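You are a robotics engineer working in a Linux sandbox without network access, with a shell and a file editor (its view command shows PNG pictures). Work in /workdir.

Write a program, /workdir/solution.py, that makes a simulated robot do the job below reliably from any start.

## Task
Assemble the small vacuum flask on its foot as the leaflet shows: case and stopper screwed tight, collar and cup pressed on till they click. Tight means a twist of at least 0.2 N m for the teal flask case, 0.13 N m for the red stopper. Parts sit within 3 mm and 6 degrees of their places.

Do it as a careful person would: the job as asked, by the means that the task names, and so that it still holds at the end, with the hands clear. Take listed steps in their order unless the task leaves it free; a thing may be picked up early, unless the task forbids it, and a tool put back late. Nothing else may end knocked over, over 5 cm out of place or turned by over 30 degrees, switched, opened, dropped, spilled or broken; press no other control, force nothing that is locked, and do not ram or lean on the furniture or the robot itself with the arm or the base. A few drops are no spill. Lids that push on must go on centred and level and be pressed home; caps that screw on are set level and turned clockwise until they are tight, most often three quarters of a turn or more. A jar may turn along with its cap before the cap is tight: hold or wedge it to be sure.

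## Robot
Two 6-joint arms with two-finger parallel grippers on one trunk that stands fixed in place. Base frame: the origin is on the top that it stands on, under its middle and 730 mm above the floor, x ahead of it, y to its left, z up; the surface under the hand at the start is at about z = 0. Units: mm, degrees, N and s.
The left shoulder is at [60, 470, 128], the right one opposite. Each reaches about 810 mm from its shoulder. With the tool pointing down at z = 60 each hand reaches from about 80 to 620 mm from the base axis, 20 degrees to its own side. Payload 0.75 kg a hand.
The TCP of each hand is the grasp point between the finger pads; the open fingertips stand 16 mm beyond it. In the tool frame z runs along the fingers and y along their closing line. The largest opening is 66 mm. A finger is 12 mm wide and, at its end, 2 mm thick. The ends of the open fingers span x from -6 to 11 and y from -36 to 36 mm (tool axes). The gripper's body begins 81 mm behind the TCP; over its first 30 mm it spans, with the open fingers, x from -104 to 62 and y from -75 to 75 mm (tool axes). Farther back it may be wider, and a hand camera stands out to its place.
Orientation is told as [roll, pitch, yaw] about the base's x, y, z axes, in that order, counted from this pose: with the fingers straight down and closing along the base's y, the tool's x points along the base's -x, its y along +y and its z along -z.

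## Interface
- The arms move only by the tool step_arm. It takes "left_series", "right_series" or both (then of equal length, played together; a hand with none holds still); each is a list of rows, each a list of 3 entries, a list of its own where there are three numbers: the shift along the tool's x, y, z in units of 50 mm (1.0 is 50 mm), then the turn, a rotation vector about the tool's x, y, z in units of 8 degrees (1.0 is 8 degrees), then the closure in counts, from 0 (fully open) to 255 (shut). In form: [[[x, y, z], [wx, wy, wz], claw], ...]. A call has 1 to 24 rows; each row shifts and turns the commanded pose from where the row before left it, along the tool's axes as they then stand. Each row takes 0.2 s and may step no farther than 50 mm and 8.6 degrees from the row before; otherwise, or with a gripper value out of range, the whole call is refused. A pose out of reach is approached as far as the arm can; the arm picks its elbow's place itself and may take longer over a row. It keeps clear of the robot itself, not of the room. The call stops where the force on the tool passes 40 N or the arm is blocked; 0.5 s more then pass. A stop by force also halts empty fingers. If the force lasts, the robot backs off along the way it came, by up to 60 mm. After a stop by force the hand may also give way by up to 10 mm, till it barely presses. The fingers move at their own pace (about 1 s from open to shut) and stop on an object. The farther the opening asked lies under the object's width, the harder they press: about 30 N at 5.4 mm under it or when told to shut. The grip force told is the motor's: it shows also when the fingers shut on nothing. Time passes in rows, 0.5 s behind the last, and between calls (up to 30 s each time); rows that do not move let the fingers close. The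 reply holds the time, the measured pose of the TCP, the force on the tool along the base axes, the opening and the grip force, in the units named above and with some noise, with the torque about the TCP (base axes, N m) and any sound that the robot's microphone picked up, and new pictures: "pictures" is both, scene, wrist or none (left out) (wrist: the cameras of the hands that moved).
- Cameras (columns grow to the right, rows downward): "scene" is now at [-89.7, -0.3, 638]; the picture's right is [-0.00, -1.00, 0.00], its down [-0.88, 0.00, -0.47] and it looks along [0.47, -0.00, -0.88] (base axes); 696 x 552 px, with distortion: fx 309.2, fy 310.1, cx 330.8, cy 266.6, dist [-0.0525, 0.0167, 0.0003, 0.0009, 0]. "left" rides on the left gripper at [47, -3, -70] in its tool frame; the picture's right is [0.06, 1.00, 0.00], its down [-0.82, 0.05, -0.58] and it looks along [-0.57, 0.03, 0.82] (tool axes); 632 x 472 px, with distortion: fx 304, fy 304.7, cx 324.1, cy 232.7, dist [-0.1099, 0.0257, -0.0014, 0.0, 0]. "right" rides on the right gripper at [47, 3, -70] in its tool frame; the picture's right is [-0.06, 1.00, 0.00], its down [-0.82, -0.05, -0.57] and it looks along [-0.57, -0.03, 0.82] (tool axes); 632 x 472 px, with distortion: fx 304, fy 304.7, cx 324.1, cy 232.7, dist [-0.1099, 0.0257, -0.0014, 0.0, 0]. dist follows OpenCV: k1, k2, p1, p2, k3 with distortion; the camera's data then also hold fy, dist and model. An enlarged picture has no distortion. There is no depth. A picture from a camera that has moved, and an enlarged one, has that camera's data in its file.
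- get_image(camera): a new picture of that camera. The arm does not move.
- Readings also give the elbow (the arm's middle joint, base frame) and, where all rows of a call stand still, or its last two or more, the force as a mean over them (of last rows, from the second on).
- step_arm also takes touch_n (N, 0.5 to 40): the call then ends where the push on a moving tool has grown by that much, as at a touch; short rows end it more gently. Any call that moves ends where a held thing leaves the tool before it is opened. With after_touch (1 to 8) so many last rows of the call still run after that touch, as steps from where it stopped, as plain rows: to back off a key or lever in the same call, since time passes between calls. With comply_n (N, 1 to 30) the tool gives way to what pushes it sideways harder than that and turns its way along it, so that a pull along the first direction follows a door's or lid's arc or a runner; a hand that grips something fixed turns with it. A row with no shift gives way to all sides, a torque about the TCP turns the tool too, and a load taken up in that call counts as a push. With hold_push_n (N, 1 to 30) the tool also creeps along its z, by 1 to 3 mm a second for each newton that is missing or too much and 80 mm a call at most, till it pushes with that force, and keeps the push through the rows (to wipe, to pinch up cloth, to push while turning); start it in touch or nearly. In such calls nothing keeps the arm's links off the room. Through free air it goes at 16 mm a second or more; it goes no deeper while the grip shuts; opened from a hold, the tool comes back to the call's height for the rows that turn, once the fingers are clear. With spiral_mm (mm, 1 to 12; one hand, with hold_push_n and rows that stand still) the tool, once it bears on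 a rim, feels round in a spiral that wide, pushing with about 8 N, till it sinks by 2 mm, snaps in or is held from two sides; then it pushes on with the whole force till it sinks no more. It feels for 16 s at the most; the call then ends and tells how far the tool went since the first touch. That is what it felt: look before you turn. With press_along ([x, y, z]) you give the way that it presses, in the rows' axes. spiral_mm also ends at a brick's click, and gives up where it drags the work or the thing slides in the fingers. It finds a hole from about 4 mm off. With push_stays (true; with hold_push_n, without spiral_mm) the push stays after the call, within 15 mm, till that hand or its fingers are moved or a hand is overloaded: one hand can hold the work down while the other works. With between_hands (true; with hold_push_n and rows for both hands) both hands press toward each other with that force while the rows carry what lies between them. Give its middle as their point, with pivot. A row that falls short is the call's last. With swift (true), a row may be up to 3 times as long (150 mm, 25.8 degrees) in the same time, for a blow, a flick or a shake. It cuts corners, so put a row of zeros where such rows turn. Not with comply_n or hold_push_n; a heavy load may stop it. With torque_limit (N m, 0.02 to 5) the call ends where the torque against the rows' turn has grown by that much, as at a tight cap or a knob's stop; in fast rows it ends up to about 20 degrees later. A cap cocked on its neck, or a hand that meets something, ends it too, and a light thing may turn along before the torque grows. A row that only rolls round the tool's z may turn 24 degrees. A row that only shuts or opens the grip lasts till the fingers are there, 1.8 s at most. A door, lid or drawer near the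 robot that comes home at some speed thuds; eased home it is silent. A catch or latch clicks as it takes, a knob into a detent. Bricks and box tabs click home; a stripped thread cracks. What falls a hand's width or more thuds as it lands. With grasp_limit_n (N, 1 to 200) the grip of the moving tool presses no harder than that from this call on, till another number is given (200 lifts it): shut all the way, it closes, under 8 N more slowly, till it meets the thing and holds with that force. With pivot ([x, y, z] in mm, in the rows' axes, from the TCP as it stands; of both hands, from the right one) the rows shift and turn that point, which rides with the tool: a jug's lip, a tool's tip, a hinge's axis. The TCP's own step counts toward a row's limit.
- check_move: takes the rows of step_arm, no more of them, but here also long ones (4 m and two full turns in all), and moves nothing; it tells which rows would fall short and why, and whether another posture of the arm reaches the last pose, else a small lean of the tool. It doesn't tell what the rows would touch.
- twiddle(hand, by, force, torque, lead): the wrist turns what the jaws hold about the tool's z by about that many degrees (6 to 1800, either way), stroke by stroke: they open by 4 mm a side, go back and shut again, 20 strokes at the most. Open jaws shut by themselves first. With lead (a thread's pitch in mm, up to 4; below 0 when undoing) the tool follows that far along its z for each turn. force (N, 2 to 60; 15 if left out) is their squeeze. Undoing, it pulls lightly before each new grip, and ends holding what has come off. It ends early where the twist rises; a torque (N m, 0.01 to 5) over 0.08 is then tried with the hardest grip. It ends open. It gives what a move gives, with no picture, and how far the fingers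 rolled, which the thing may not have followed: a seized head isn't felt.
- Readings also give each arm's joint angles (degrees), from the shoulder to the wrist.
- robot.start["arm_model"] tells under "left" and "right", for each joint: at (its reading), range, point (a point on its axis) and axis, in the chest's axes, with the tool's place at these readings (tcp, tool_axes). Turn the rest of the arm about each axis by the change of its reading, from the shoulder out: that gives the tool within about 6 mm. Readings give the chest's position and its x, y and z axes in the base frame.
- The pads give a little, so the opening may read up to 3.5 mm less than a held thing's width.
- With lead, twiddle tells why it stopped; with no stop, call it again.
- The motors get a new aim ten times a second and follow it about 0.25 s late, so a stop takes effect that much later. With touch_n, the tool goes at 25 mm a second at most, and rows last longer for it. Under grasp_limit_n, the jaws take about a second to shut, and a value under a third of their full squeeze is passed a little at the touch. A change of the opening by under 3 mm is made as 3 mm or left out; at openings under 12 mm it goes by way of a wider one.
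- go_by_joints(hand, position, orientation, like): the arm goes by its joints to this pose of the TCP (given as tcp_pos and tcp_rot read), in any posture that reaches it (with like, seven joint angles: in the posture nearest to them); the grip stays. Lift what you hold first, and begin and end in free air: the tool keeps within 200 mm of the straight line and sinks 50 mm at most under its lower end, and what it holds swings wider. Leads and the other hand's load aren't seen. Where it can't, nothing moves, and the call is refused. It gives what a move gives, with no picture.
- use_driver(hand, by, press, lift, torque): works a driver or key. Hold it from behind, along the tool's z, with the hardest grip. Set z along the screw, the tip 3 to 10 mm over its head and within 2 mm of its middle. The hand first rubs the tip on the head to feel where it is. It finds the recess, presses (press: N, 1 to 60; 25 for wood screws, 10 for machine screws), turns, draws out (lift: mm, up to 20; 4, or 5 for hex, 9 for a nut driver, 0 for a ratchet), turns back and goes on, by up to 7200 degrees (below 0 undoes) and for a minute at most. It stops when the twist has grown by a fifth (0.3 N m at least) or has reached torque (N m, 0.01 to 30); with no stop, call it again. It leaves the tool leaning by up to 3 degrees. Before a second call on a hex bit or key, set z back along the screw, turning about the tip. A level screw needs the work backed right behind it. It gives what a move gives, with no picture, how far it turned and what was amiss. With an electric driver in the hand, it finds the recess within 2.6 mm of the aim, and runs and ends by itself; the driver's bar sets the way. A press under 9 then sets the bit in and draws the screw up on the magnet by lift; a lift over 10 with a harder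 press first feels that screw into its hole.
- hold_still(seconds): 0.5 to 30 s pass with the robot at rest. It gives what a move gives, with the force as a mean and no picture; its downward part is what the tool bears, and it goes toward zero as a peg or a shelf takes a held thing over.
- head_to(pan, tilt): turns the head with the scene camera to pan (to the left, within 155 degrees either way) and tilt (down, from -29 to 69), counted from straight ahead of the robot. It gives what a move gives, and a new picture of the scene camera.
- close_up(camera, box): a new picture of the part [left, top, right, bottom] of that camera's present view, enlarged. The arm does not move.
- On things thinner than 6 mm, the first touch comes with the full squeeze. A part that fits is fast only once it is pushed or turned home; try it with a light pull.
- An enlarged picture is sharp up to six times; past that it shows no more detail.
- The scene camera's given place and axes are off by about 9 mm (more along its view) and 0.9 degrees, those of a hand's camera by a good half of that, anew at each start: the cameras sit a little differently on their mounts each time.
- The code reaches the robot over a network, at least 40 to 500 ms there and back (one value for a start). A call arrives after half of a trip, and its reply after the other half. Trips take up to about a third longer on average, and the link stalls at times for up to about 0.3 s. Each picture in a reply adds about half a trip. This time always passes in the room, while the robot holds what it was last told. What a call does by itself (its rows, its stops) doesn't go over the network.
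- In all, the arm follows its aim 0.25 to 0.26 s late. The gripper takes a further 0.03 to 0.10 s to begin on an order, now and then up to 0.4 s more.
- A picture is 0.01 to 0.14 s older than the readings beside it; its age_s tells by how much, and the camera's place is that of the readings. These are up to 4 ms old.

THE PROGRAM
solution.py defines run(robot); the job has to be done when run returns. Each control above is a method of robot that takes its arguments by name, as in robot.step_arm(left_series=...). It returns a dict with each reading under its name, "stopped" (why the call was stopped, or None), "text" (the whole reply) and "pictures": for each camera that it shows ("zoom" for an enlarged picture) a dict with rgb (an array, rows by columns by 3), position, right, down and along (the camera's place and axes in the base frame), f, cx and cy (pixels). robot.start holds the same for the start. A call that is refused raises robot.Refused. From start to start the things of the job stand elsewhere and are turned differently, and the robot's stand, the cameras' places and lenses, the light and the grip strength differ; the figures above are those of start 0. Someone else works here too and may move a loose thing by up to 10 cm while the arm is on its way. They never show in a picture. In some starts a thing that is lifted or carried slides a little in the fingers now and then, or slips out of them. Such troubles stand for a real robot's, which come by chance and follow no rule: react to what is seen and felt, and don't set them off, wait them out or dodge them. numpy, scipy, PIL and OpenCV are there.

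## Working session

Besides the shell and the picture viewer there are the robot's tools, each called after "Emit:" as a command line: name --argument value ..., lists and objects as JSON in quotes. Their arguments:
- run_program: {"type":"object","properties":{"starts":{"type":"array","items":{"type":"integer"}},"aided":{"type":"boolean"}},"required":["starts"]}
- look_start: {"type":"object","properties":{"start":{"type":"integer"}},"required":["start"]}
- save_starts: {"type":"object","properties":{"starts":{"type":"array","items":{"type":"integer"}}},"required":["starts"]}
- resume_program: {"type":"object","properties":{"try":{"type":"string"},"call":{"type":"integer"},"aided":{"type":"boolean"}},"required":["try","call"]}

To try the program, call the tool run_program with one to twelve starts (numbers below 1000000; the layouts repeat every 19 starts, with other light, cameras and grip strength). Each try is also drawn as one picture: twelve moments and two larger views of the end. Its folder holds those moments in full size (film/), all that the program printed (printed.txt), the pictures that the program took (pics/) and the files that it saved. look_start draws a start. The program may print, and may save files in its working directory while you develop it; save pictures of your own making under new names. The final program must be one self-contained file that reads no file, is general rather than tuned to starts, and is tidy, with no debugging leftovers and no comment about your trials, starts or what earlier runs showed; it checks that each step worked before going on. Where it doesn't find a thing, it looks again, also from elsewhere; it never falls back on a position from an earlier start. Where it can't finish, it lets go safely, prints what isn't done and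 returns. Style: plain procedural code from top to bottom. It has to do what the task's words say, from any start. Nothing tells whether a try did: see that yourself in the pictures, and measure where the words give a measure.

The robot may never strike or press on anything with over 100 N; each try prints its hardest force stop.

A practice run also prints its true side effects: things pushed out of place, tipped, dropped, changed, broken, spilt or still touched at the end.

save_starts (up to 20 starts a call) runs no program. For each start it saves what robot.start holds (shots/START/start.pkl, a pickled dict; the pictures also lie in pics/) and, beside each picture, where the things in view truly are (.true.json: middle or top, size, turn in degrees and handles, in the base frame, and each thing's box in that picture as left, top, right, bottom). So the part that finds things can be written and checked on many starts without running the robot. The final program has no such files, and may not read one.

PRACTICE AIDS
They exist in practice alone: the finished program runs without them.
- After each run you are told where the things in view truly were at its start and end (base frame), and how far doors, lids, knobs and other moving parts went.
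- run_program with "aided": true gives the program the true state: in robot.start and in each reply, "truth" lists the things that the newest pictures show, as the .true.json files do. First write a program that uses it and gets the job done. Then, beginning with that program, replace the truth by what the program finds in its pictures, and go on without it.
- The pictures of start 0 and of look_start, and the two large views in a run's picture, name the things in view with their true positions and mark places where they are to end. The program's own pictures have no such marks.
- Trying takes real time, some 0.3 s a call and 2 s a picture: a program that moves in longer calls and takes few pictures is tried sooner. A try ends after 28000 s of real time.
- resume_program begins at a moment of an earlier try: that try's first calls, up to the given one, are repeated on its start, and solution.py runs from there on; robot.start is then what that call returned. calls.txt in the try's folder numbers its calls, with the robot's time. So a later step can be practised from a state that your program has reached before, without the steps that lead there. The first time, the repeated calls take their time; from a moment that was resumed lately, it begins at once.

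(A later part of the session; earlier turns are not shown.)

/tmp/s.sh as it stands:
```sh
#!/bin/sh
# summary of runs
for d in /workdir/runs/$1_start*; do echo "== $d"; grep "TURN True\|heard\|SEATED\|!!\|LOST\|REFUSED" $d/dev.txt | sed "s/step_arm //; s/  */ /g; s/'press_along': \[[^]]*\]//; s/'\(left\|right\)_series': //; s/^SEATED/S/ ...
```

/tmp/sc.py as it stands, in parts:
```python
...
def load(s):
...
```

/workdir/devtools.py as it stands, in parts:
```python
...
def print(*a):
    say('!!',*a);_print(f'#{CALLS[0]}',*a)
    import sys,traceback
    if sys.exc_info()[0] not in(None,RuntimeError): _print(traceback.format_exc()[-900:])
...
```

Emit:
run_program --starts '[47,48,50,51,52,63]'

```text
start 47: the program ran to its end; ended at 992 s after 607 calls; force stops 0; side effects: none; picture: runs/050_start47/film.png
truly, at the start (base frame, mm): black liner cushion middle [133.0, -94.0, 10.0], turned -51.0 degrees; silvered glass liner middle [393.0, -210.0, 24.0], turned 30.0 degrees; orange shoulder ring middle [149.0, 198.0, 7.0], turned -176.0 degrees; white mouth seal middle [431.0, 142.0, 6.0], turned 178.0 degrees; teal flask case middle [394.0, 15.0, 24.0], turned -27.0 degrees; cream pouring collar middle [181.0, -249.0, 11.0], turned 40.0 degrees; red stopper middle [194.0, -385.0, 15.0], turned -162.0 degrees; cream cup middle [361.0, -395.0, 29.0], turned -35.0 degrees; flask foot middle [250.0, -120.0, 16.0], turned -90.0 degrees; flask leaflet middle [574.0, -120.0, 133.0], turned -90.0 degrees
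truly, at the end (base frame, mm): teal flask case middle [258.0, -111.0, 105.0], turned -131.0 degrees; cream pouring collar middle [250.0, -120.0, 193.0], turned -82.0 degrees; red stopper middle [250.0, -120.0, 203.0], turned 48.0 degrees; cream cup middle [250.0, -120.0, 194.0], turned 19.0 degrees; burnt flower die middle [220.0, 490.0, 16.0], turned -90.0 degrees; silver foil guide middle [260.0, 670.0, 40.0], turned -90.0 degrees; new flower die middle [260.0, 670.0, 32.0], turned -90.0 degrees; black die frame middle [260.0, 670.0, 29.0], turned -90.0 degrees; foil head leaflet middle [573.0, 670.0, 133.0], turned -90.0 degrees; flask foot middle [250.0, -120.0, 16.0], turned -92.0 degrees
#607 The flask is assembled.

start 48: the program ran to its end; ended at 1072 s after 647 calls; force stops 0; side effects: none; picture: runs/050_start48/film.png
truly, at the start (base frame, mm): black liner cushion middle [395.0, -142.0, 10.0], turned -42.0 degrees; silvered glass liner middle [215.0, 184.0, 24.0], turned 86.0 degrees; orange shoulder ring middle [384.0, 121.0, 7.0], turned -108.0 degrees; white mouth seal middle [122.0, -61.0, 6.0], turned -114.0 degrees; teal flask case middle [210.0, -276.0, 24.0], turned 112.0 degrees; cream pouring collar middle [373.0, -230.0, 11.0], turned 108.0 degrees; red stopper middle [118.0, -142.0, 15.0], turned 114.0 degrees; cream cup middle [362.0, -53.0, 29.0], turned -139.0 degrees; flask foot middle [250.0, -70.0, 16.0], turned -90.0 degrees; flask leaflet middle [562.0, -112.0, 133.0], turned -90.0 degrees
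truly, at the end (base frame, mm): teal flask case middle [255.0, -59.0, 105.0], turned -117.0 degrees; cream pouring collar middle [250.0, -70.0, 193.0], turned 122.0 degrees; red stopper middle [250.0, -70.0, 203.0], turned 39.0 degrees; cream cup middle [250.0, -70.0, 194.0], turned 137.0 degrees; burnt flower die middle [220.0, 540.0, 16.0], turned -90.0 degrees; silver foil guide middle [260.0, 720.0, 40.0], turned -90.0 degrees; black die frame middle [260.0, 720.0, 29.0], turned -90.0 degrees; foil head leaflet middle [573.0, 720.0, 133.0], turned -90.0 degrees
#98 Trouble: the liner is not where it was.
#647 The flask is assembled.

start 50: the program ran to its end; ended at 1094 s after 612 calls; force stops 0; side effects: none; picture: runs/050_start50/film.png
truly, at the start (base frame, mm): black liner cushion middle [137.0, 228.0, 10.0], turned 5.0 degrees; silvered glass liner middle [347.0, -49.0, 24.0], turned -83.0 degrees; orange shoulder ring middle [217.0, 306.0, 7.0], turned -24.0 degrees; white mouth seal middle [356.0, 207.0, 6.0], turned 86.0 degrees; teal flask case middle [145.0, -93.0, 24.0], turned 49.0 degrees; cream pouring collar middle [94.0, 124.0, 11.0], turned 23.0 degrees; red stopper middle [260.0, -287.0, 15.0], turned 125.0 degrees; cream cup middle [121.0, -232.0, 29.0], turned -12.0 degrees; flask leaflet middle [524.0, 30.0, 133.0], turned -90.0 degrees; flask foot middle [200.0, 30.0, 16.0], turned -90.0 degrees
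truly, at the end (base frame, mm): teal flask case middle [204.0, 41.0, 105.0], turned -111.0 degrees; cream cup middle [200.0, 30.0, 194.0], turned -81.0 degrees; burnt flower die middle [170.0, 640.0, 16.0], turned -90.0 degrees; silver foil guide middle [210.0, 820.0, 40.0], turned -90.0 degrees; black die frame middle [210.0, 820.0, 29.0], turned -90.0 degrees
#612 The flask is assembled.

start 51: the program ran to its end; ended at 1212 s after 610 calls; force stops 0; side effects: none; picture: runs/050_start51/film.png
truly, at the start (base frame, mm): black liner cushion middle [201.0, 39.0, 10.0], turned -145.0 degrees; silvered glass liner middle [240.0, 175.0, 24.0], turned 40.0 degrees; orange shoulder ring middle [442.0, 157.0, 7.0], turned 101.0 degrees; white mouth seal middle [251.0, 305.0, 6.0], turned -87.0 degrees; teal flask case middle [391.0, -18.0, 25.0], turned -19.0 degrees; cream pouring collar middle [229.0, -116.0, 11.0], turned 6.0 degrees; red stopper middle [331.0, -137.0, 15.0], turned -84.0 degrees; cream cup middle [298.0, -249.0, 29.0], turned -23.0 degrees; flask foot middle [300.0, -20.0, 16.0], turned -90.0 degrees; flask leaflet middle [607.0, -92.0, 133.0], turned -95.0 degrees
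truly, at the end (base frame, mm): teal flask case middle [308.0, -12.0, 105.0], turned -135.0 degrees; cream pouring collar middle [300.0, -20.0, 193.0], turned -57.0 degrees; red stopper middle [300.0, -20.0, 203.0], turned -90.0 degrees; cream cup middle [300.0, -20.0, 194.0], turned -5.0 degrees; burnt flower die middle [270.0, 590.0, 16.0], turned -90.0 degrees; silver foil guide middle [310.0, 770.0, 40.0], turned -90.0 degrees; new flower die middle [310.0, 770.0, 32.0], turned -90.0 degrees; black die frame middle [310.0, 770.0, 29.0], turned -90.0 degrees
#271 Trouble: the case is not where it was.
#610 The flask is assembled.

start 52: the program ran to its end; ended at 1061 s after 598 calls; force stops 0; side effects: none; picture: runs/050_start52/film.png
truly, at the start (base frame, mm): black liner cushion middle [204.0, 194.0, 10.0], turned 111.0 degrees; silvered glass liner middle [379.0, 279.0, 24.0], turned -127.0 degrees; orange shoulder ring middle [376.0, 141.0, 7.0], turned 163.0 degrees; white mouth seal middle [274.0, 366.0, 6.0], turned -103.0 degrees; teal flask case middle [397.0, 9.0, 24.0], turned -156.0 degrees; cream pouring collar middle [95.0, 147.0, 11.0], turned -8.0 degrees; red stopper middle [282.0, -140.0, 15.0], turned 10.0 degrees; cream cup middle [20.0, -106.0, 29.0], turned -156.0 degrees; flask foot middle [250.0, 80.0, 16.0], turned -90.0 degrees; flask leaflet middle [575.0, 62.0, 133.0], turned -91.0 degrees
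truly, at the end (base frame, mm): teal flask case middle [238.0, 79.0, 105.0], turned 7.0 degrees; cream cup middle [250.0, 80.0, 194.0], turned 157.0 degrees; burnt flower die middle [220.0, 690.0, 16.0], turned -90.0 degrees
#88 Trouble: the liner is not where it was.
#598 The flask is assembled.

start 63: the program ran to its end; ended at 977 s after 598 calls; force stops 0; side effects: none; picture: runs/050_start63/film.png
truly, at the start (base frame, mm): black liner cushion middle [161.0, 31.0, 10.0], turned -119.0 degrees; silvered glass liner middle [383.0, 282.0, 24.0], turned -74.0 degrees; orange shoulder ring middle [449.0, 80.0, 7.0], turned 98.0 degrees; white mouth seal middle [209.0, 132.0, 6.0], turned -146.0 degrees; teal flask case middle [443.0, -162.0, 24.0], turned -166.0 degrees; cream pouring collar middle [129.0, 101.0, 11.0], turned -7.0 degrees; red stopper middle [192.0, -141.0, 15.0], turned 27.0 degrees; cream cup middle [212.0, -241.0, 29.0], turned -19.0 degrees; flask foot middle [300.0, 30.0, 16.0], turned -90.0 degrees; flask leaflet middle [624.0, 30.0, 133.0], turned -90.0 degrees
truly, at the end (base frame, mm): teal flask case middle [305.0, 40.0, 105.0], turned -116.0 degrees; cream cup middle [300.0, 30.0, 194.0], turned -98.0 degrees; burnt flower die middle [270.0, 640.0, 16.0], turned -90.0 degrees; silver foil guide middle [310.0, 820.0, 40.0], turned -90.0 degrees; new flower die middle [310.0, 820.0, 32.0], turned -90.0 degrees; black die frame middle [310.0, 820.0, 29.0], turned -90.0 degrees
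#598 The flask is assembled.
```

```bash
cd /workdir; /tmp/s.sh 050 130
```

```text
== /workdir/runs/050_start47
S cushion 0 True [-1. 0.3 0.2] 0.3 None
S liner 0 True [ 0.8 -0.2 0.7] 0.6 None
S ring 0 True [-0.1 -0.1 1.9] 1.3 None
S seal 0 True [-0.2 0.1 1.5] 0.3 None
S case 8 True [0.2 0.2 8.4] 0.1 None
 TURN True j6 18.0 T [-0.13, -0.08, -0.04] helper [0.6, -0.1, -0.3] 278.7 []
 TURN True j6 19.0 T [-0.02, -0.08, -0.05] helper [0.1, 0.8, 0.1] 278.7 []
S case 0 True [ 0.1 -0. 0.6] 0.1 None
S collar 1.3 True [0. 0. 1.9] 0.2 None
 #393 642.5s r {10, 'hold_push_n': 23, } at [ 248.7 -120.3 221.5] F [0.3, 1.1, 26.1] open 35.0 grip 0.1 heard: snap
S collar 0 True [0.2 0. 0.5] 0.5 None
S stopper 10 True [ 0. 0.2 10.3] 0.2 None
 TURN True j6 -158.1 T [0.04, -0.04, -0.24] helper [-1.0, 0.6, 4.9] 188.3 []
 TURN True j6 -156.8 T [0.02, 0.01, -0.18] helper [0.7, -1.0, 5.0] 188.3 []
S stopper 0 True [-0. -0.5 1. ] 0.5 None
S cup 1.5 True [0.3 0.2 2.1] 0.2 None
 #597 981.2s r {10, 'hold_push_n': 16, } at [ 247. -120.1 241.3] F [2.0, 3.0, 18.3] open 20.5 grip 0.3 heard: snap
S cup 0 True [0.4 0.3 1. ] 0.2 None
!! The flask is assembled.
== /workdir/runs/050_start48
S cushion 0 True [ 1. -0.1 0.6] 0.4 None
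!! Trouble: the liner is not where it was.
S liner 0 True [-0.2 1.1 -0.4] 0.1 None
S ring 0 True [0.1 0.3 1.9] 0.5 None
S seal 0 True [-0.1 -0.2 1. ] 0.3 None
S case 8 True [-0.1 -0.1 7.6] 0.4 None
 TURN True j6 23.9 T [0.24, 0.0, -0.05] helper [-0.2, 0.7, -0.5] 279.8 []
 TURN True j6 25.2 T [0.14, -0.06, 0.01] helper [0.1, 0.4, -0.3] 279.8 []
S case 0 True [ 0.3 -0.2 0.5] 0.3 None
S collar 1.3 True [0.1 0.3 2.3] 0.4 None
 #425 702.6s r {10, 'hold_push_n': 23, } at [244.8 -74. 220.8] F [0.1, 0.6, 24.5] open 37.9 grip 0.0 heard: snap
S collar 0 True [0.3 0.2 0.7] 0.6 None
S stopper 10 True [-0.1 -0.1 10.3] 0.4 None
 TURN True j6 56.4 T [0.08, 0.0, -0.09] helper [0.2, 0.0, 0.2] 279.6 []
 TURN True j6 58.7 T [-0.01, -0.06, -0.02] helper [0.0, -0.1, -0.6] 279.6 []
 TURN True j6 -155.7 T [0.12, -0.06, -0.25] helper [-0.9, -1.5, 4.1] 189.6 []
 TURN True j6 -154.3 T [0.11, -0.06, -0.18] helper [0.0, -1.2, 5.7] 189.7 []
S stopper 0 True [ 0.5 -0.5 0.8] 0.7 None
S cup 1.5 True [-0. 0.2 1.7] 0.3 None
 #637 1061.2s r {10, 'hold_push_n': 16, } at [245.8 -73.9 241.1] F [1.5, 3.1, 17.5] open 19.1 grip 0.0 heard: snap
S cup 0 True [-0.1 0.2 0.9] 0.3 None
!! The flask is assembled.
== /workdir/runs/050_start50
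S cushion 0 True [-0.2 0.5 0.6] 0.8 None
S liner 0 True [0.5 0.7 0.2] 0.5 None
S ring 0 True [-0.1 0. 1.8] 0.3 None
S seal 0 True [ 0.3 -0.2 1.3] 0.0 None
S case 8 True [ 0.3 -0. 8. ] 0.2 None
 TURN True j6 -25.9 T [0.18, 0.09, -0.06] helper [-0.5, -0.1, 0.3] 281.4 []
 TURN True j6 -26.8 T [0.14, 0.07, -0.09] helper [-0.7, -0.7, -0.6] 281.4 []
S case 0 True [ 0.2 -0.1 0.7] 0.2 None
S collar 1.3 True [0. 0.7 0.7] 0.3 None
 #372 678.7s l {10, 'hold_push_n': 23, } at [199.5 34.7 220.6] F [1.7, -1.6, 25.5] open 38.0 grip 0.2 heard: snap
S collar 0 True [ 0.2 -0.5 0.6] 0.4 None
S stopper 10 True [ 0.3 0. 10.3] 0.4 None
 TURN True j6 -125.5 T [-0.11, -0.02, -0.04] helper [-0.7, -1.2, 0.5] 279.1 []
 TURN True j6 157.4 T [-0.19, -0.1, -0.26] helper [-0.6, 2.0, 5.6] 190.4 []
 TURN True j6 156.0 T [-0.21, -0.03, -0.07] helper [-1.2, 1.7, 4.9] 190.2 []
S stopper 0 True [-0.2 0.8 1.5] 0.8 None
S cup 1.5 True [-0.1 0.2 1.6] 0.1 None
 #602 1081.6s l {10, 'hold_push_n': 16, } at [200.2 35.7 242.3] F [2.1, -2.8, 18.2] open 20.4 grip 0.1 heard: snap
S cup 0 True [-0.2 1. 0.3] 0.2 None
!! The flask is assembled.
== /workdir/runs/050_start51
S cushion 0 True [-0.6 -0.4 0.5] 0.3 None
S liner 0 True [0.3 0.1 0.5] 0.4 None
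S ring 0 True [-0.1 -0.1 1.5] 0.3 None
S seal 0 True [ 0.2 -0.1 1.4] 0.3 None
S case 8 True [-0.1 0.2 8.3] 0.1 None
!! Trouble: the case is not where it was.
S case 8 True [-0.4 0.3 8.4] 0.1 None
 TURN True j6 19.3 T [-0.26, -0.07, -0.13] helper [0.2, 0.5, 0.7] 278.8 []
 TURN True j6 20.1 T [-0.21, -0.09, -0.09] helper [-0.9, -0.1, -0.2] 278.8 []
S case 0 True [-0.1 -0. 0.4] 0.1 None
S collar 1.3 True [0.1 0.3 1.6] 0.3 None
 #394 788.8s r {10, 'hold_push_n': 23, } at [294.6 -25.3 222.4] F [0.0, 1.8, 25.0] open 36.0 grip 0.0 heard: snap
S collar 0 True [-0.1 0.3 0.3] 0.2 None
S stopper 10 True [-0.4 -0.1 9.6] 0.3 None
 TURN True j6 -20.9 T [-0.07, 0.27, -0.17] helper [-0.2, -0.3, -0.3] 278.9 []
 TURN True j6 -100.4 T [-0.35, 0.09, -0.19] helper [-0.5, -0.3, 4.6] 186.5 []
 TURN True j6 -99.2 T [-0.36, 0.05, -0.14] helper [-0.2, -1.4, 4.8] 186.5 []
S stopper 0 True [ 0.1 -0.2 0.4] 0.2 None
S cup 1.5 True [-0. -0.2 1.8] 0.2 None
 #600 1197.4s r {10, 'hold_push_n': 16, } at [292.4 -26.8 242.6] F [1.9, 3.1, 16.0] open 21.6 grip 0.1 heard: snap
S cup 0 True [0.2 0.2 0.7] 0.7 None
!! The flask is assembled.
== /workdir/runs/050_start52
S cushion 0 True [-0.3 -0.6 0.7] 0.3 None
!! Trouble: the liner is not where it was.
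S liner 0 True [ 0.8 -0.4 0.1] 0.1 None
S ring 0 True [-0.1 0.9 0.8] 0.8 None
S seal 0 True [0.3 0.8 0.9] 0.2 None
S case 8 True [-0.3 -0.1 7.8] 0.4 None
 TURN True j6 -32.5 T [-0.16, 0.02, -0.05] helper [-0.8, -0.7, 0.4] 280.7 []
 TURN True j6 -33.2 T [-0.22, -0.09, 0.04] helper [-0.2, 0.5, 0.1] 280.7 []
S case 0 True [-0. -0.1 0.6] 0.6 None
S collar 1.3 True [-0. 0.3 1.3] 0.5 None
 #389 692.3s l {10, 'hold_push_n': 23, } at [253.3 83.1 220.8] F [1.4, -2.1, 26.6] open 36.0 grip 0.3 heard: snap
S collar 0 True [ 0.1 -0.4 1. ] 0.8 None
S stopper 10 True [-0.2 0.5 9.9] 1.8 None
 TURN True j6 -62.6 T [-0.13, -0.1, -0.07] helper [0.0, 1.1, -0.2] 281.6 []
 TURN True j6 -70.4 T [0.01, 0.02, -0.05] helper [-0.2, 0.2, -1.4] 281.6 []
 TURN True j6 151.6 T [-0.16, -0.11, -0.27] helper [0.6, 1.7, 6.1] 190.9 []
 TURN True j6 150.4 T [-0.09, 0.05, -0.11] helper [-0.1, -0.1, 6.7] 190.7 []
S stopper 0 True [0.7 0.4 0.9] 0.5 None
S cup 1.5 True [-0.2 -0.5 1.8] 0.2 None
 #588 1049.0s l {10, 'hold_push_n': 16, } at [251.7 81.6 240.9] F [1.0, -3.4, 18.0] open 21.6 grip 0.7 heard: snap
S cup 0 True [ 0.2 -0.1 1.2] 0.3 None
!! The flask is assembled.
== /workdir/runs/050_start63
S cushion 0 True [0.3 0.1 0.6] 0.4 None
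S liner 0 True [ 0.5 -0.9 0.5] 0.3 None
S ring 0 True [-0. 0.6 1.1] 1.1 None
S seal 0 True [0.5 0.1 1.2] 0.1 None
S case 8 True [-0. -0.1 8. ] 0.3 None
 TURN True j6 -26.6 T [0.2, 0.02, -0.05] helper [0.3, -0.2, 0.1] 279.4 []
 TURN True j6 -28.0 T [0.12, 0.1, -0.02] helper [-0.4, 0.2, -0.2] 279.4 []
S case 0 True [-0. -0.4 0.6] 0.2 None
S collar 1.3 True [ 0. -0.3 2.5] 0.1 None
 #391 629.5s l {10, 'hold_push_n': 23, } at [291.4 33.5 222.4] F [1.1, 0.9, 24.8] open 35.2 grip 0.1 heard: snap
S collar 0 True [ 0.1 -0.4 0.9] 0.2 None
S stopper 10 True [-0.6 -0.1 10. ] 0.3 None
 TURN True j6 154.9 T [-0.11, -0.08, -0.26] helper [-1.0, 0.3, 6.2] 187.8 []
 TURN True j6 153.6 T [-0.19, -0.19, -0.19] helper [-1.0, 0.0, 4.9] 187.8 []
S stopper 0 True [-0.1 0.1 0.7] 0.2 None
S cup 1.5 True [-0.3 -0.2 1.4] 0.5 None
 #588 966.0s l {10, 'hold_push_n': 16, } at [292. 32.3 242.3] F [2.2, -1.3, 17.2] open 21.4 grip 0.0 heard: snap
S cup 0 True [0.1 0. 0.8] 0.1 None
!! The flask is assembled.
```

View /workdir/runs/050_start63/film.png

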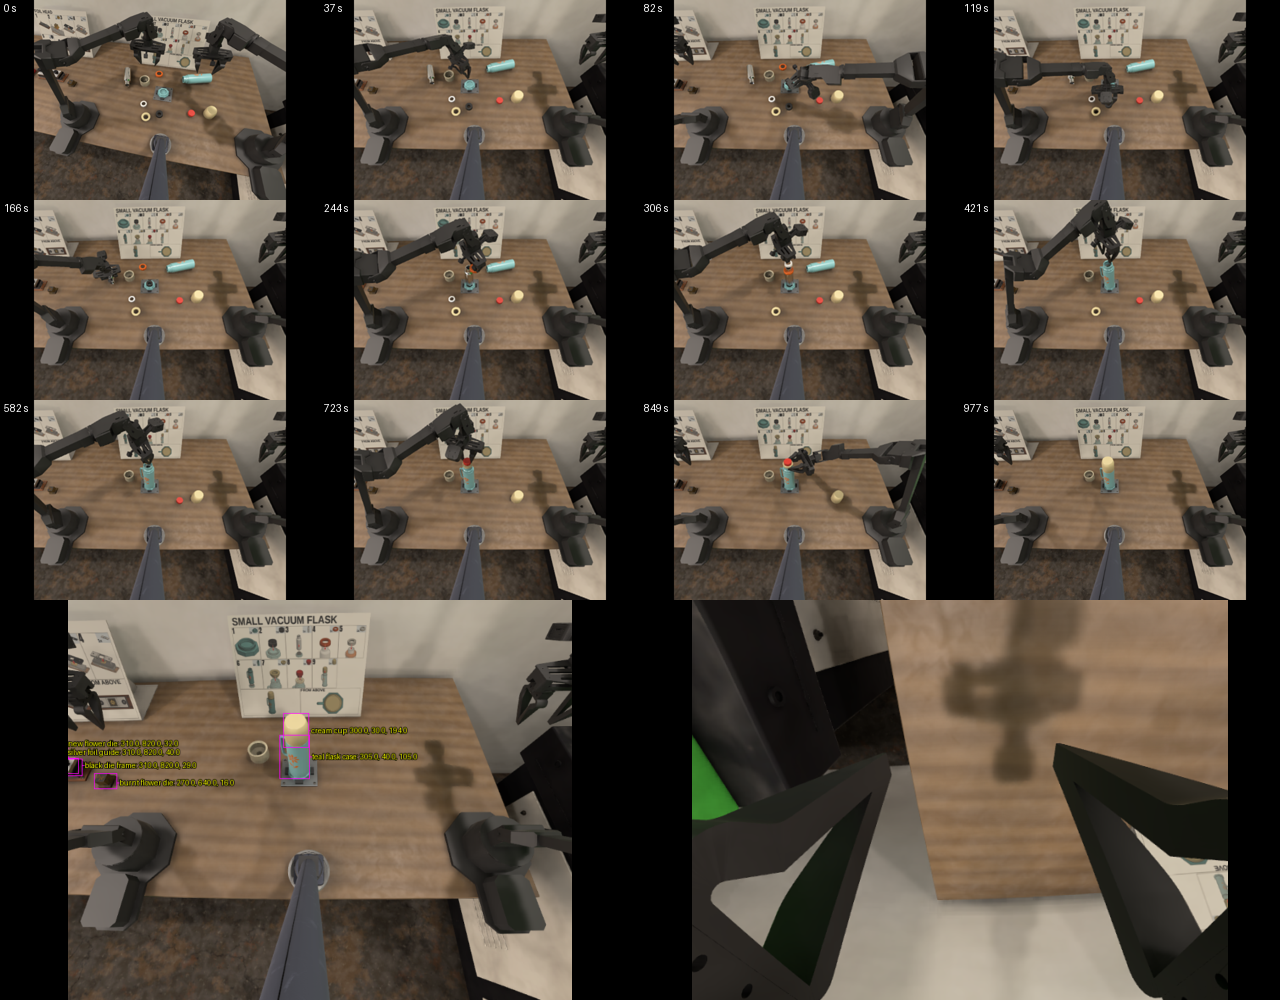

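```bash
cd /workdir; ls start0 start0/pics dev pics | head -60; python3 - <<'E'
import json,glob
for f in glob.glob('shots/0/pics/*scene*.true.json'):
    print(f); d=json.load(open(f)); 
    for x in (d if isinstance(d,list) else d.get('things',d)): print(x)
E
cat runs/050_start51/dev.txt | grep -n -B12 -A3 "case is not where" | cut -c1-200
```

```text
dev:
base0.py
kin.py
vis0.py

pics:

start0:
pics

start0/pics:
000_left.json
000_left.png
000_right.json
000_right.png
000_scene.json
000_scene.png
shots/0/pics/000_scene.true.json
{'name': 'black liner cushion', 'centre': [226.0, 178.0, 10.0], 'size': [40.0, 40.0, 19.0], 'yaw': -175.0, 'tilt': 0, 'foot_top_z': [0.0, 19.0], 'box': [243, 267, 262, 286]}
{'name': 'silvered glass liner', 'centre': [260.0, 303.0, 24.0], 'size': [47.0, 47.0, 151.0], 'yaw': 67.0, 'tilt': 90, 'foot_top_z': [0.0, 47.0], 'box': [175, 232, 222, 289]}
{'name': 'orange shoulder ring', 'centre': [93.0, 129.0, 7.0], 'size': [51.0, 51.0, 13.0], 'yaw': -72.0, 'tilt': 0, 'foot_top_z': [0.0, 13.0], 'box': [256, 323, 281, 349]}
{'name': 'white mouth seal', 'centre': [108.0, 38.0, 6.0], 'size': [38.0, 38.0, 11.0], 'yaw': -49.0, 'tilt': 0, 'foot_top_z': [0.0, 11.0], 'box': [304, 319, 322, 338]}
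{'name': 'teal flask case', 'centre': [379.0, -123.0, 24.0], 'size': [82.0, 59.0, 176.0], 'yaw': -6.0, 'tilt': 90, 'foot_top_z': [-22.0, 70.0], 'box': [345, 197, 421, 235]}
{'name': 'cream pouring collar', 'centre': [251.0, -195.0, 11.0], 'size': [49.0, 48.0, 21.0], 'yaw': -10.0, 'tilt': 0, 'foot_top_z': [0.0, 21.0], 'box': [408, 254, 429, 274]}
{'name': 'red stopper', 'centre': [420.0, 24.0, 15.0], 'size': [38.0, 38.0, 29.0], 'yaw': -72.0, 'tilt': 0, 'foot_top_z': [0.0, 29.0], 'box': [314, 197, 329, 213]}
{'name': 'cream cup', 'centre': [272.0, -320.0, 29.0], 'size': [59.0, 59.0, 58.0], 'yaw': -162.0, 'tilt': 0, 'foot_top_z': [0.0, 58.0], 'box': [455, 237, 490, 271]}
{'name': 'flask foot', 'centre': [250.0, 30.0, 16.0], 'size': [66.0, 66.0, 21.0], 'yaw': -90.0, 'tilt': 0, 'foot_top_z': [5.0, 26.0], 'box': [303, 253, 333, 281]}
{'name': 'flask leaflet', 'centre': [575.0, -8.0, 133.0], 'size': [420.0, 193.0, 265.0], 'yaw': -89.0, 'tilt': 0, 'foot_top_z': [0.0, 265.0], 'box': [235, 56, 429, 194]}
374-    086@267 right case share 0.62 n 533 surprise 0.5 step [-0.1   0.15  0.56 -0.03 -0.07  0.  ] sd [0.72 0.72 1.07] 
375-SEATED case 8 True [-0.1  0.2  8.3] 0.1 None
376-< inspect None cpu 1.6
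377-< insert None cpu 13.0
378-  #268 515.6s step_arm r {'right_series': 17} at [ 250.7 -470.5  279.6] F [2.3, 0.6, 1.8] open 63.4 grip 0.1  
379-> tighten case
380-> from_above case 11 62
381-< from_above part=case tilt=0 opening=62 back=45 cost=0.8 hand=right turn=60 cpu 0.3
382-> screw 28 8
383-  #269 517.3s step_arm r {'right_series': 2} at [ 250.3 -471.4  279.4] F [2.5, 0.7, 1.4] open 63.4 grip 0.0  
384-  #270 521.8s step_arm r {'right_series': 18} at [298.4 -21.9 253.5] F [-3.4, -5.1, -3.2] open 63.4 grip 0.2  
385-    087@271 right case share 0.49 n 519 surprise 0.8 step [-0.44 -0.28  0.28 -0.09 -0.13 -0.02] sd [2.29 2.27 0.9 ] 
386:!! Trouble: the case is not where it was.
387-  #272 528.2s step_arm r {'right_series': 19} at [ 251.4 -470.   278.6] F [1.5, -0.4, 1.2] open 63.4 grip 0.0  
388-> survey
389-< survey None cpu 0.4
```

View /workdir/start0/pics/000_scene.png

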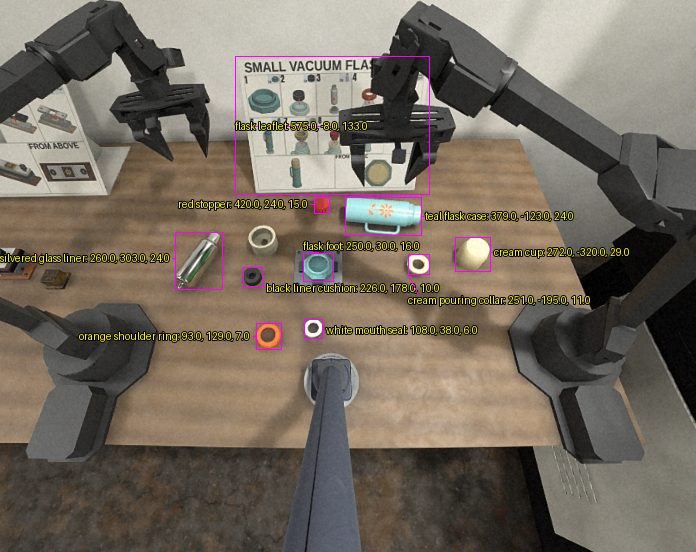

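```bash
cd /workdir; for d in runs/0[2-4]*; do if [ -f $d/dev.txt ]; then n=$(grep -c "TURN.*'case'" $d/dev.txt); if [ $n -gt 0 ]; then echo "$d: $(grep "TURN.*\[('case'" $d/dev.txt | sed "s/.*TURN \(True\|False\) j6 \([-0-9.]*\).*\[('case', \([0-9.]*\), \([-0-9.]*\)).*/\1 z\3 y\4;/" | tr '\n' ' ' | cut -c1-200)"; fi; fi; done | tail -40; python3 - <<'E'
import glob,cv2,json
fs=sorted(glob.glob('/workdir/runs/050_start63/film/*'));print(fs)
E
```

```text
runs/031_start0: 
runs/032_start7: 
runs/032_start8: 
runs/033_start4: 
runs/033_start6: 
runs/033_start8: 
runs/033_start9: 
runs/034_start10: 
runs/035_start1: 
runs/035_start2: 
runs/035_start3: 
runs/035_start5: 
runs/036_start11: 
runs/036_start12: 
runs/036_start13: 
runs/036_start14: 
runs/036_start15: 
runs/036_start16: 
runs/036_start17: 
runs/036_start18: 
runs/037_start13: 
runs/037_start15: 
runs/037_start17: 
['/workdir/runs/050_start63/film/00_0s.png', '/workdir/runs/050_start63/film/01_37s.png', '/workdir/runs/050_start63/film/02_82s.png', '/workdir/runs/050_start63/film/03_119s.png', '/workdir/runs/050_start63/film/04_166s.png', '/workdir/runs/050_start63/film/05_244s.png', '/workdir/runs/050_start63/film/06_306s.png', '/workdir/runs/050_start63/film/07_421s.png', '/workdir/runs/050_start63/film/08_582s.png', '/workdir/runs/050_start63/film/09_723s.png', '/workdir/runs/050_start63/film/10_849s.png', '/workdir/runs/050_start63/film/11_977s.png']
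```

```bash
cd /workdir; grep -n "TURN\|SEATED case" runs/036_start11/dev.txt | head -20 | cut -c1-260; python3 - <<'E'
import glob,pickle,re
for d in sorted(glob.glob('/workdir/runs/03[3-7]_*')):
    out=[]
    for f in sorted(glob.glob(d+'/m*_case.pkl')):
        t=pickle.load(open(f,'rb'))[4]
        if not t: continue
        if isinstance(t,dict): t=t.get('things',t)
        c=[x for x in t if x['name']=='teal flask case']
        if c and c[0]['tilt']<3 and c[0]['centre'][2]<115:
            v=(c[0]['centre'][2],c[0]['yaw'])
            if not out or out[-1]!=v: out.append(v)
    print(d[-11:],out)
E
```

```text
468:SEATED case 8 True [-0.2  0.4  7.7] 0.4 ([308.0, 39.0, 113.0], 0)
492:   TURN False j6 -139.3 T [0.38, 0.1, 0.01] helper [0.5, 0.4, -0.8] 280.3 [('stopper', 15.0, -53.0), ('collar', 11.0, 49.0), ('case', 111.0, -69.0), ('foot', 16.0, -92.0)]
505:   TURN False j6 -139.6 T [-0.04, 0.08, 0.07] helper [-1.1, -0.2, 0.0] 280.8 [('stopper', 15.0, -53.0), ('collar', 11.0, 49.0), ('case', 109.0, -12.0), ('foot', 16.0, -92.0)]
519:   TURN False j6 -139.5 T [-0.32, 0.03, 0.07] helper [-0.3, 0.5, 0.1] 281.1 [('stopper', 15.0, -53.0), ('collar', 11.0, 49.0), ('case', 106.0, 50.0), ('foot', 16.0, -92.0)]
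535:   TURN True j6 -21.7 T [0.02, -0.16, -0.06] helper [1.0, -0.2, 0.3] 281.3 [('stopper', 15.0, -53.0), ('collar', 11.0, 49.0), ('case', 105.0, -127.0), ('foot', 16.0, -91.0)]
537:   TURN True j6 -23.3 T [-0.17, -0.19, 0.02] helper [-0.1, -0.3, 0.0] 281.3 [('stopper', 15.0, -53.0), ('collar', 11.0, 49.0), ('case', 106.0, -128.0), ('foot', 17.0, -92.0)]
546:SEATED case 0 True [-0.3 -0.3  0.4] 0.5 ([307.0, 39.0, 105.0], 0)
721:   TURN False j6 -139.5 T [0.26, 0.07, 0.14] helper [0.1, 0.3, -0.3] 281.7 [('stopper', 210.0, 17.0), ('collar', 193.0, 97.0), ('case', 105.0, -128.0), ('foot', 16.0, -92.0)]
733:   TURN False j6 -139.0 T [0.17, 0.05, 0.05] helper [1.1, 0.0, -0.2] 282.2 [('stopper', 208.0, 87.0), ('collar', 193.0, 85.0), ('case', 105.0, -128.0), ('foot', 16.0, -92.0)]
744:   TURN True j6 33.9 T [0.2, 0.04, -0.16] helper [-0.3, -0.6, -0.7] 282.4 [('stopper', 207.0, -21.0), ('collar', 193.0, 76.0), ('case', 106.0, -127.0), ('foot', 16.0, -90.0)]
746:   TURN False j6 15.3 T [0.37, -0.01, 0.13] helper [0.3, -0.2, 0.0] 282.5 [('stopper', 207.0, -39.0), ('collar', 193.0, 65.0), ('case', 106.0, -129.0), ('foot', 16.0, -92.0)]
762:   TURN False j6 -139.4 T [0.16, 0.04, 0.04] helper [-0.2, -0.1, 0.2] 282.7 [('stopper', 204.0, 19.0), ('collar', 193.0, 62.0), ('case', 105.0, -129.0), ('foot', 16.0, -92.0)]
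808:   TURN True j6 41.1 T [0.25, -0.05, -0.22] helper [1.8, -0.7, 5.8] 192.3 [('stopper', 203.0, -93.0), ('collar', 193.0, 59.0), ('case', 105.0, -129.0), ('foot', 16.0, -92.0)]
810:   TURN True j6 39.9 T [0.28, -0.04, -0.11] helper [0.9, 2.3, 4.7] 192.3 [('stopper', 203.0, -94.0), ('collar', 193.0, 59.0), ('case', 105.0, -129.0), ('foot', 16.0, -92.0)]
/033_start4 [(113.0, -104.0), (111.0, -44.0), (108.0, 15.0), (106.0, 78.0), (105.0, -102.0), (105.0, -101.0)]
/033_start6 [(113.0, -119.0), (111.0, -58.0), (108.0, 4.0), (106.0, 61.0), (105.0, -119.0)]
/033_start8 [(113.0, 12.0), (111.0, 73.0), (108.0, 132.0), (106.0, -166.0), (105.0, 13.0)]
/033_start9 [(113.0, -120.0), (111.0, -58.0), (108.0, 2.0), (106.0, 63.0), (105.0, -118.0), (105.0, -117.0)]
034_start10 [(113.0, -122.0), (111.0, -60.0), (108.0, 0.0), (106.0, 60.0), (105.0, -118.0)]
/034_start4 []
/035_start1 [(113.0, -125.0), (111.0, -66.0), (108.0, -6.0), (106.0, 58.0), (105.0, -126.0)]
/035_start2 [(113.0, -110.0), (111.0, -51.0), (108.0, 10.0), (106.0, 72.0), (105.0, -108.0), (105.0, -107.0)]
/035_start3 [(113.0, -131.0), (111.0, -70.0), (108.0, -11.0), (106.0, 54.0), (105.0, -133.0)]
/035_start5 [(113.0, -129.0), (111.0, -72.0), (108.0, -11.0), (106.0, 51.0), (105.0, -128.0)]
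036_start11 [(113.0, -130.0), (111.0, -69.0), (108.0, -12.0), (106.0, 51.0), (105.0, -128.0), (105.0, -127.0)]
036_start12 [(113.0, -110.0), (111.0, -53.0), (108.0, 9.0), (106.0, 70.0), (105.0, -109.0), (105.0, -108.0)]
036_start13 [(113.0, -132.0), (111.0, -74.0), (108.0, -13.0), (106.0, 49.0), (105.0, -131.0)]
036_start14 [(113.0, 9.0), (111.0, 72.0), (108.0, 131.0), (106.0, -169.0), (105.0, 9.0)]
036_start15 [(113.0, -130.0), (111.0, -70.0), (108.0, -10.0), (106.0, 52.0), (105.0, -129.0), (105.0, -128.0)]
036_start16 [(113.0, 10.0), (111.0, 75.0), (108.0, 132.0), (106.0, -167.0), (105.0, 8.0)]
036_start17 [(113.0, -120.0), (111.0, -59.0), (108.0, 2.0), (106.0, 60.0), (105.0, -119.0), (105.0, -118.0)]
036_start18 [(113.0, -9.0), (111.0, 53.0), (108.0, 112.0), (106.0, 173.0), (105.0, -6.0)]
037_start11 []
037_start13 [(113.0, -137.0), (111.0, -77.0), (108.0, -16.0), (106.0, 46.0), (105.0, -133.0)]
037_start15 [(113.0, -129.0), (111.0, -68.0), (108.0, -8.0), (106.0, 55.0), (105.0, -130.0)]
037_start17 [(113.0, -120.0), (111.0, -60.0), (108.0, 3.0), (106.0, 62.0), (105.0, -117.0)]
```

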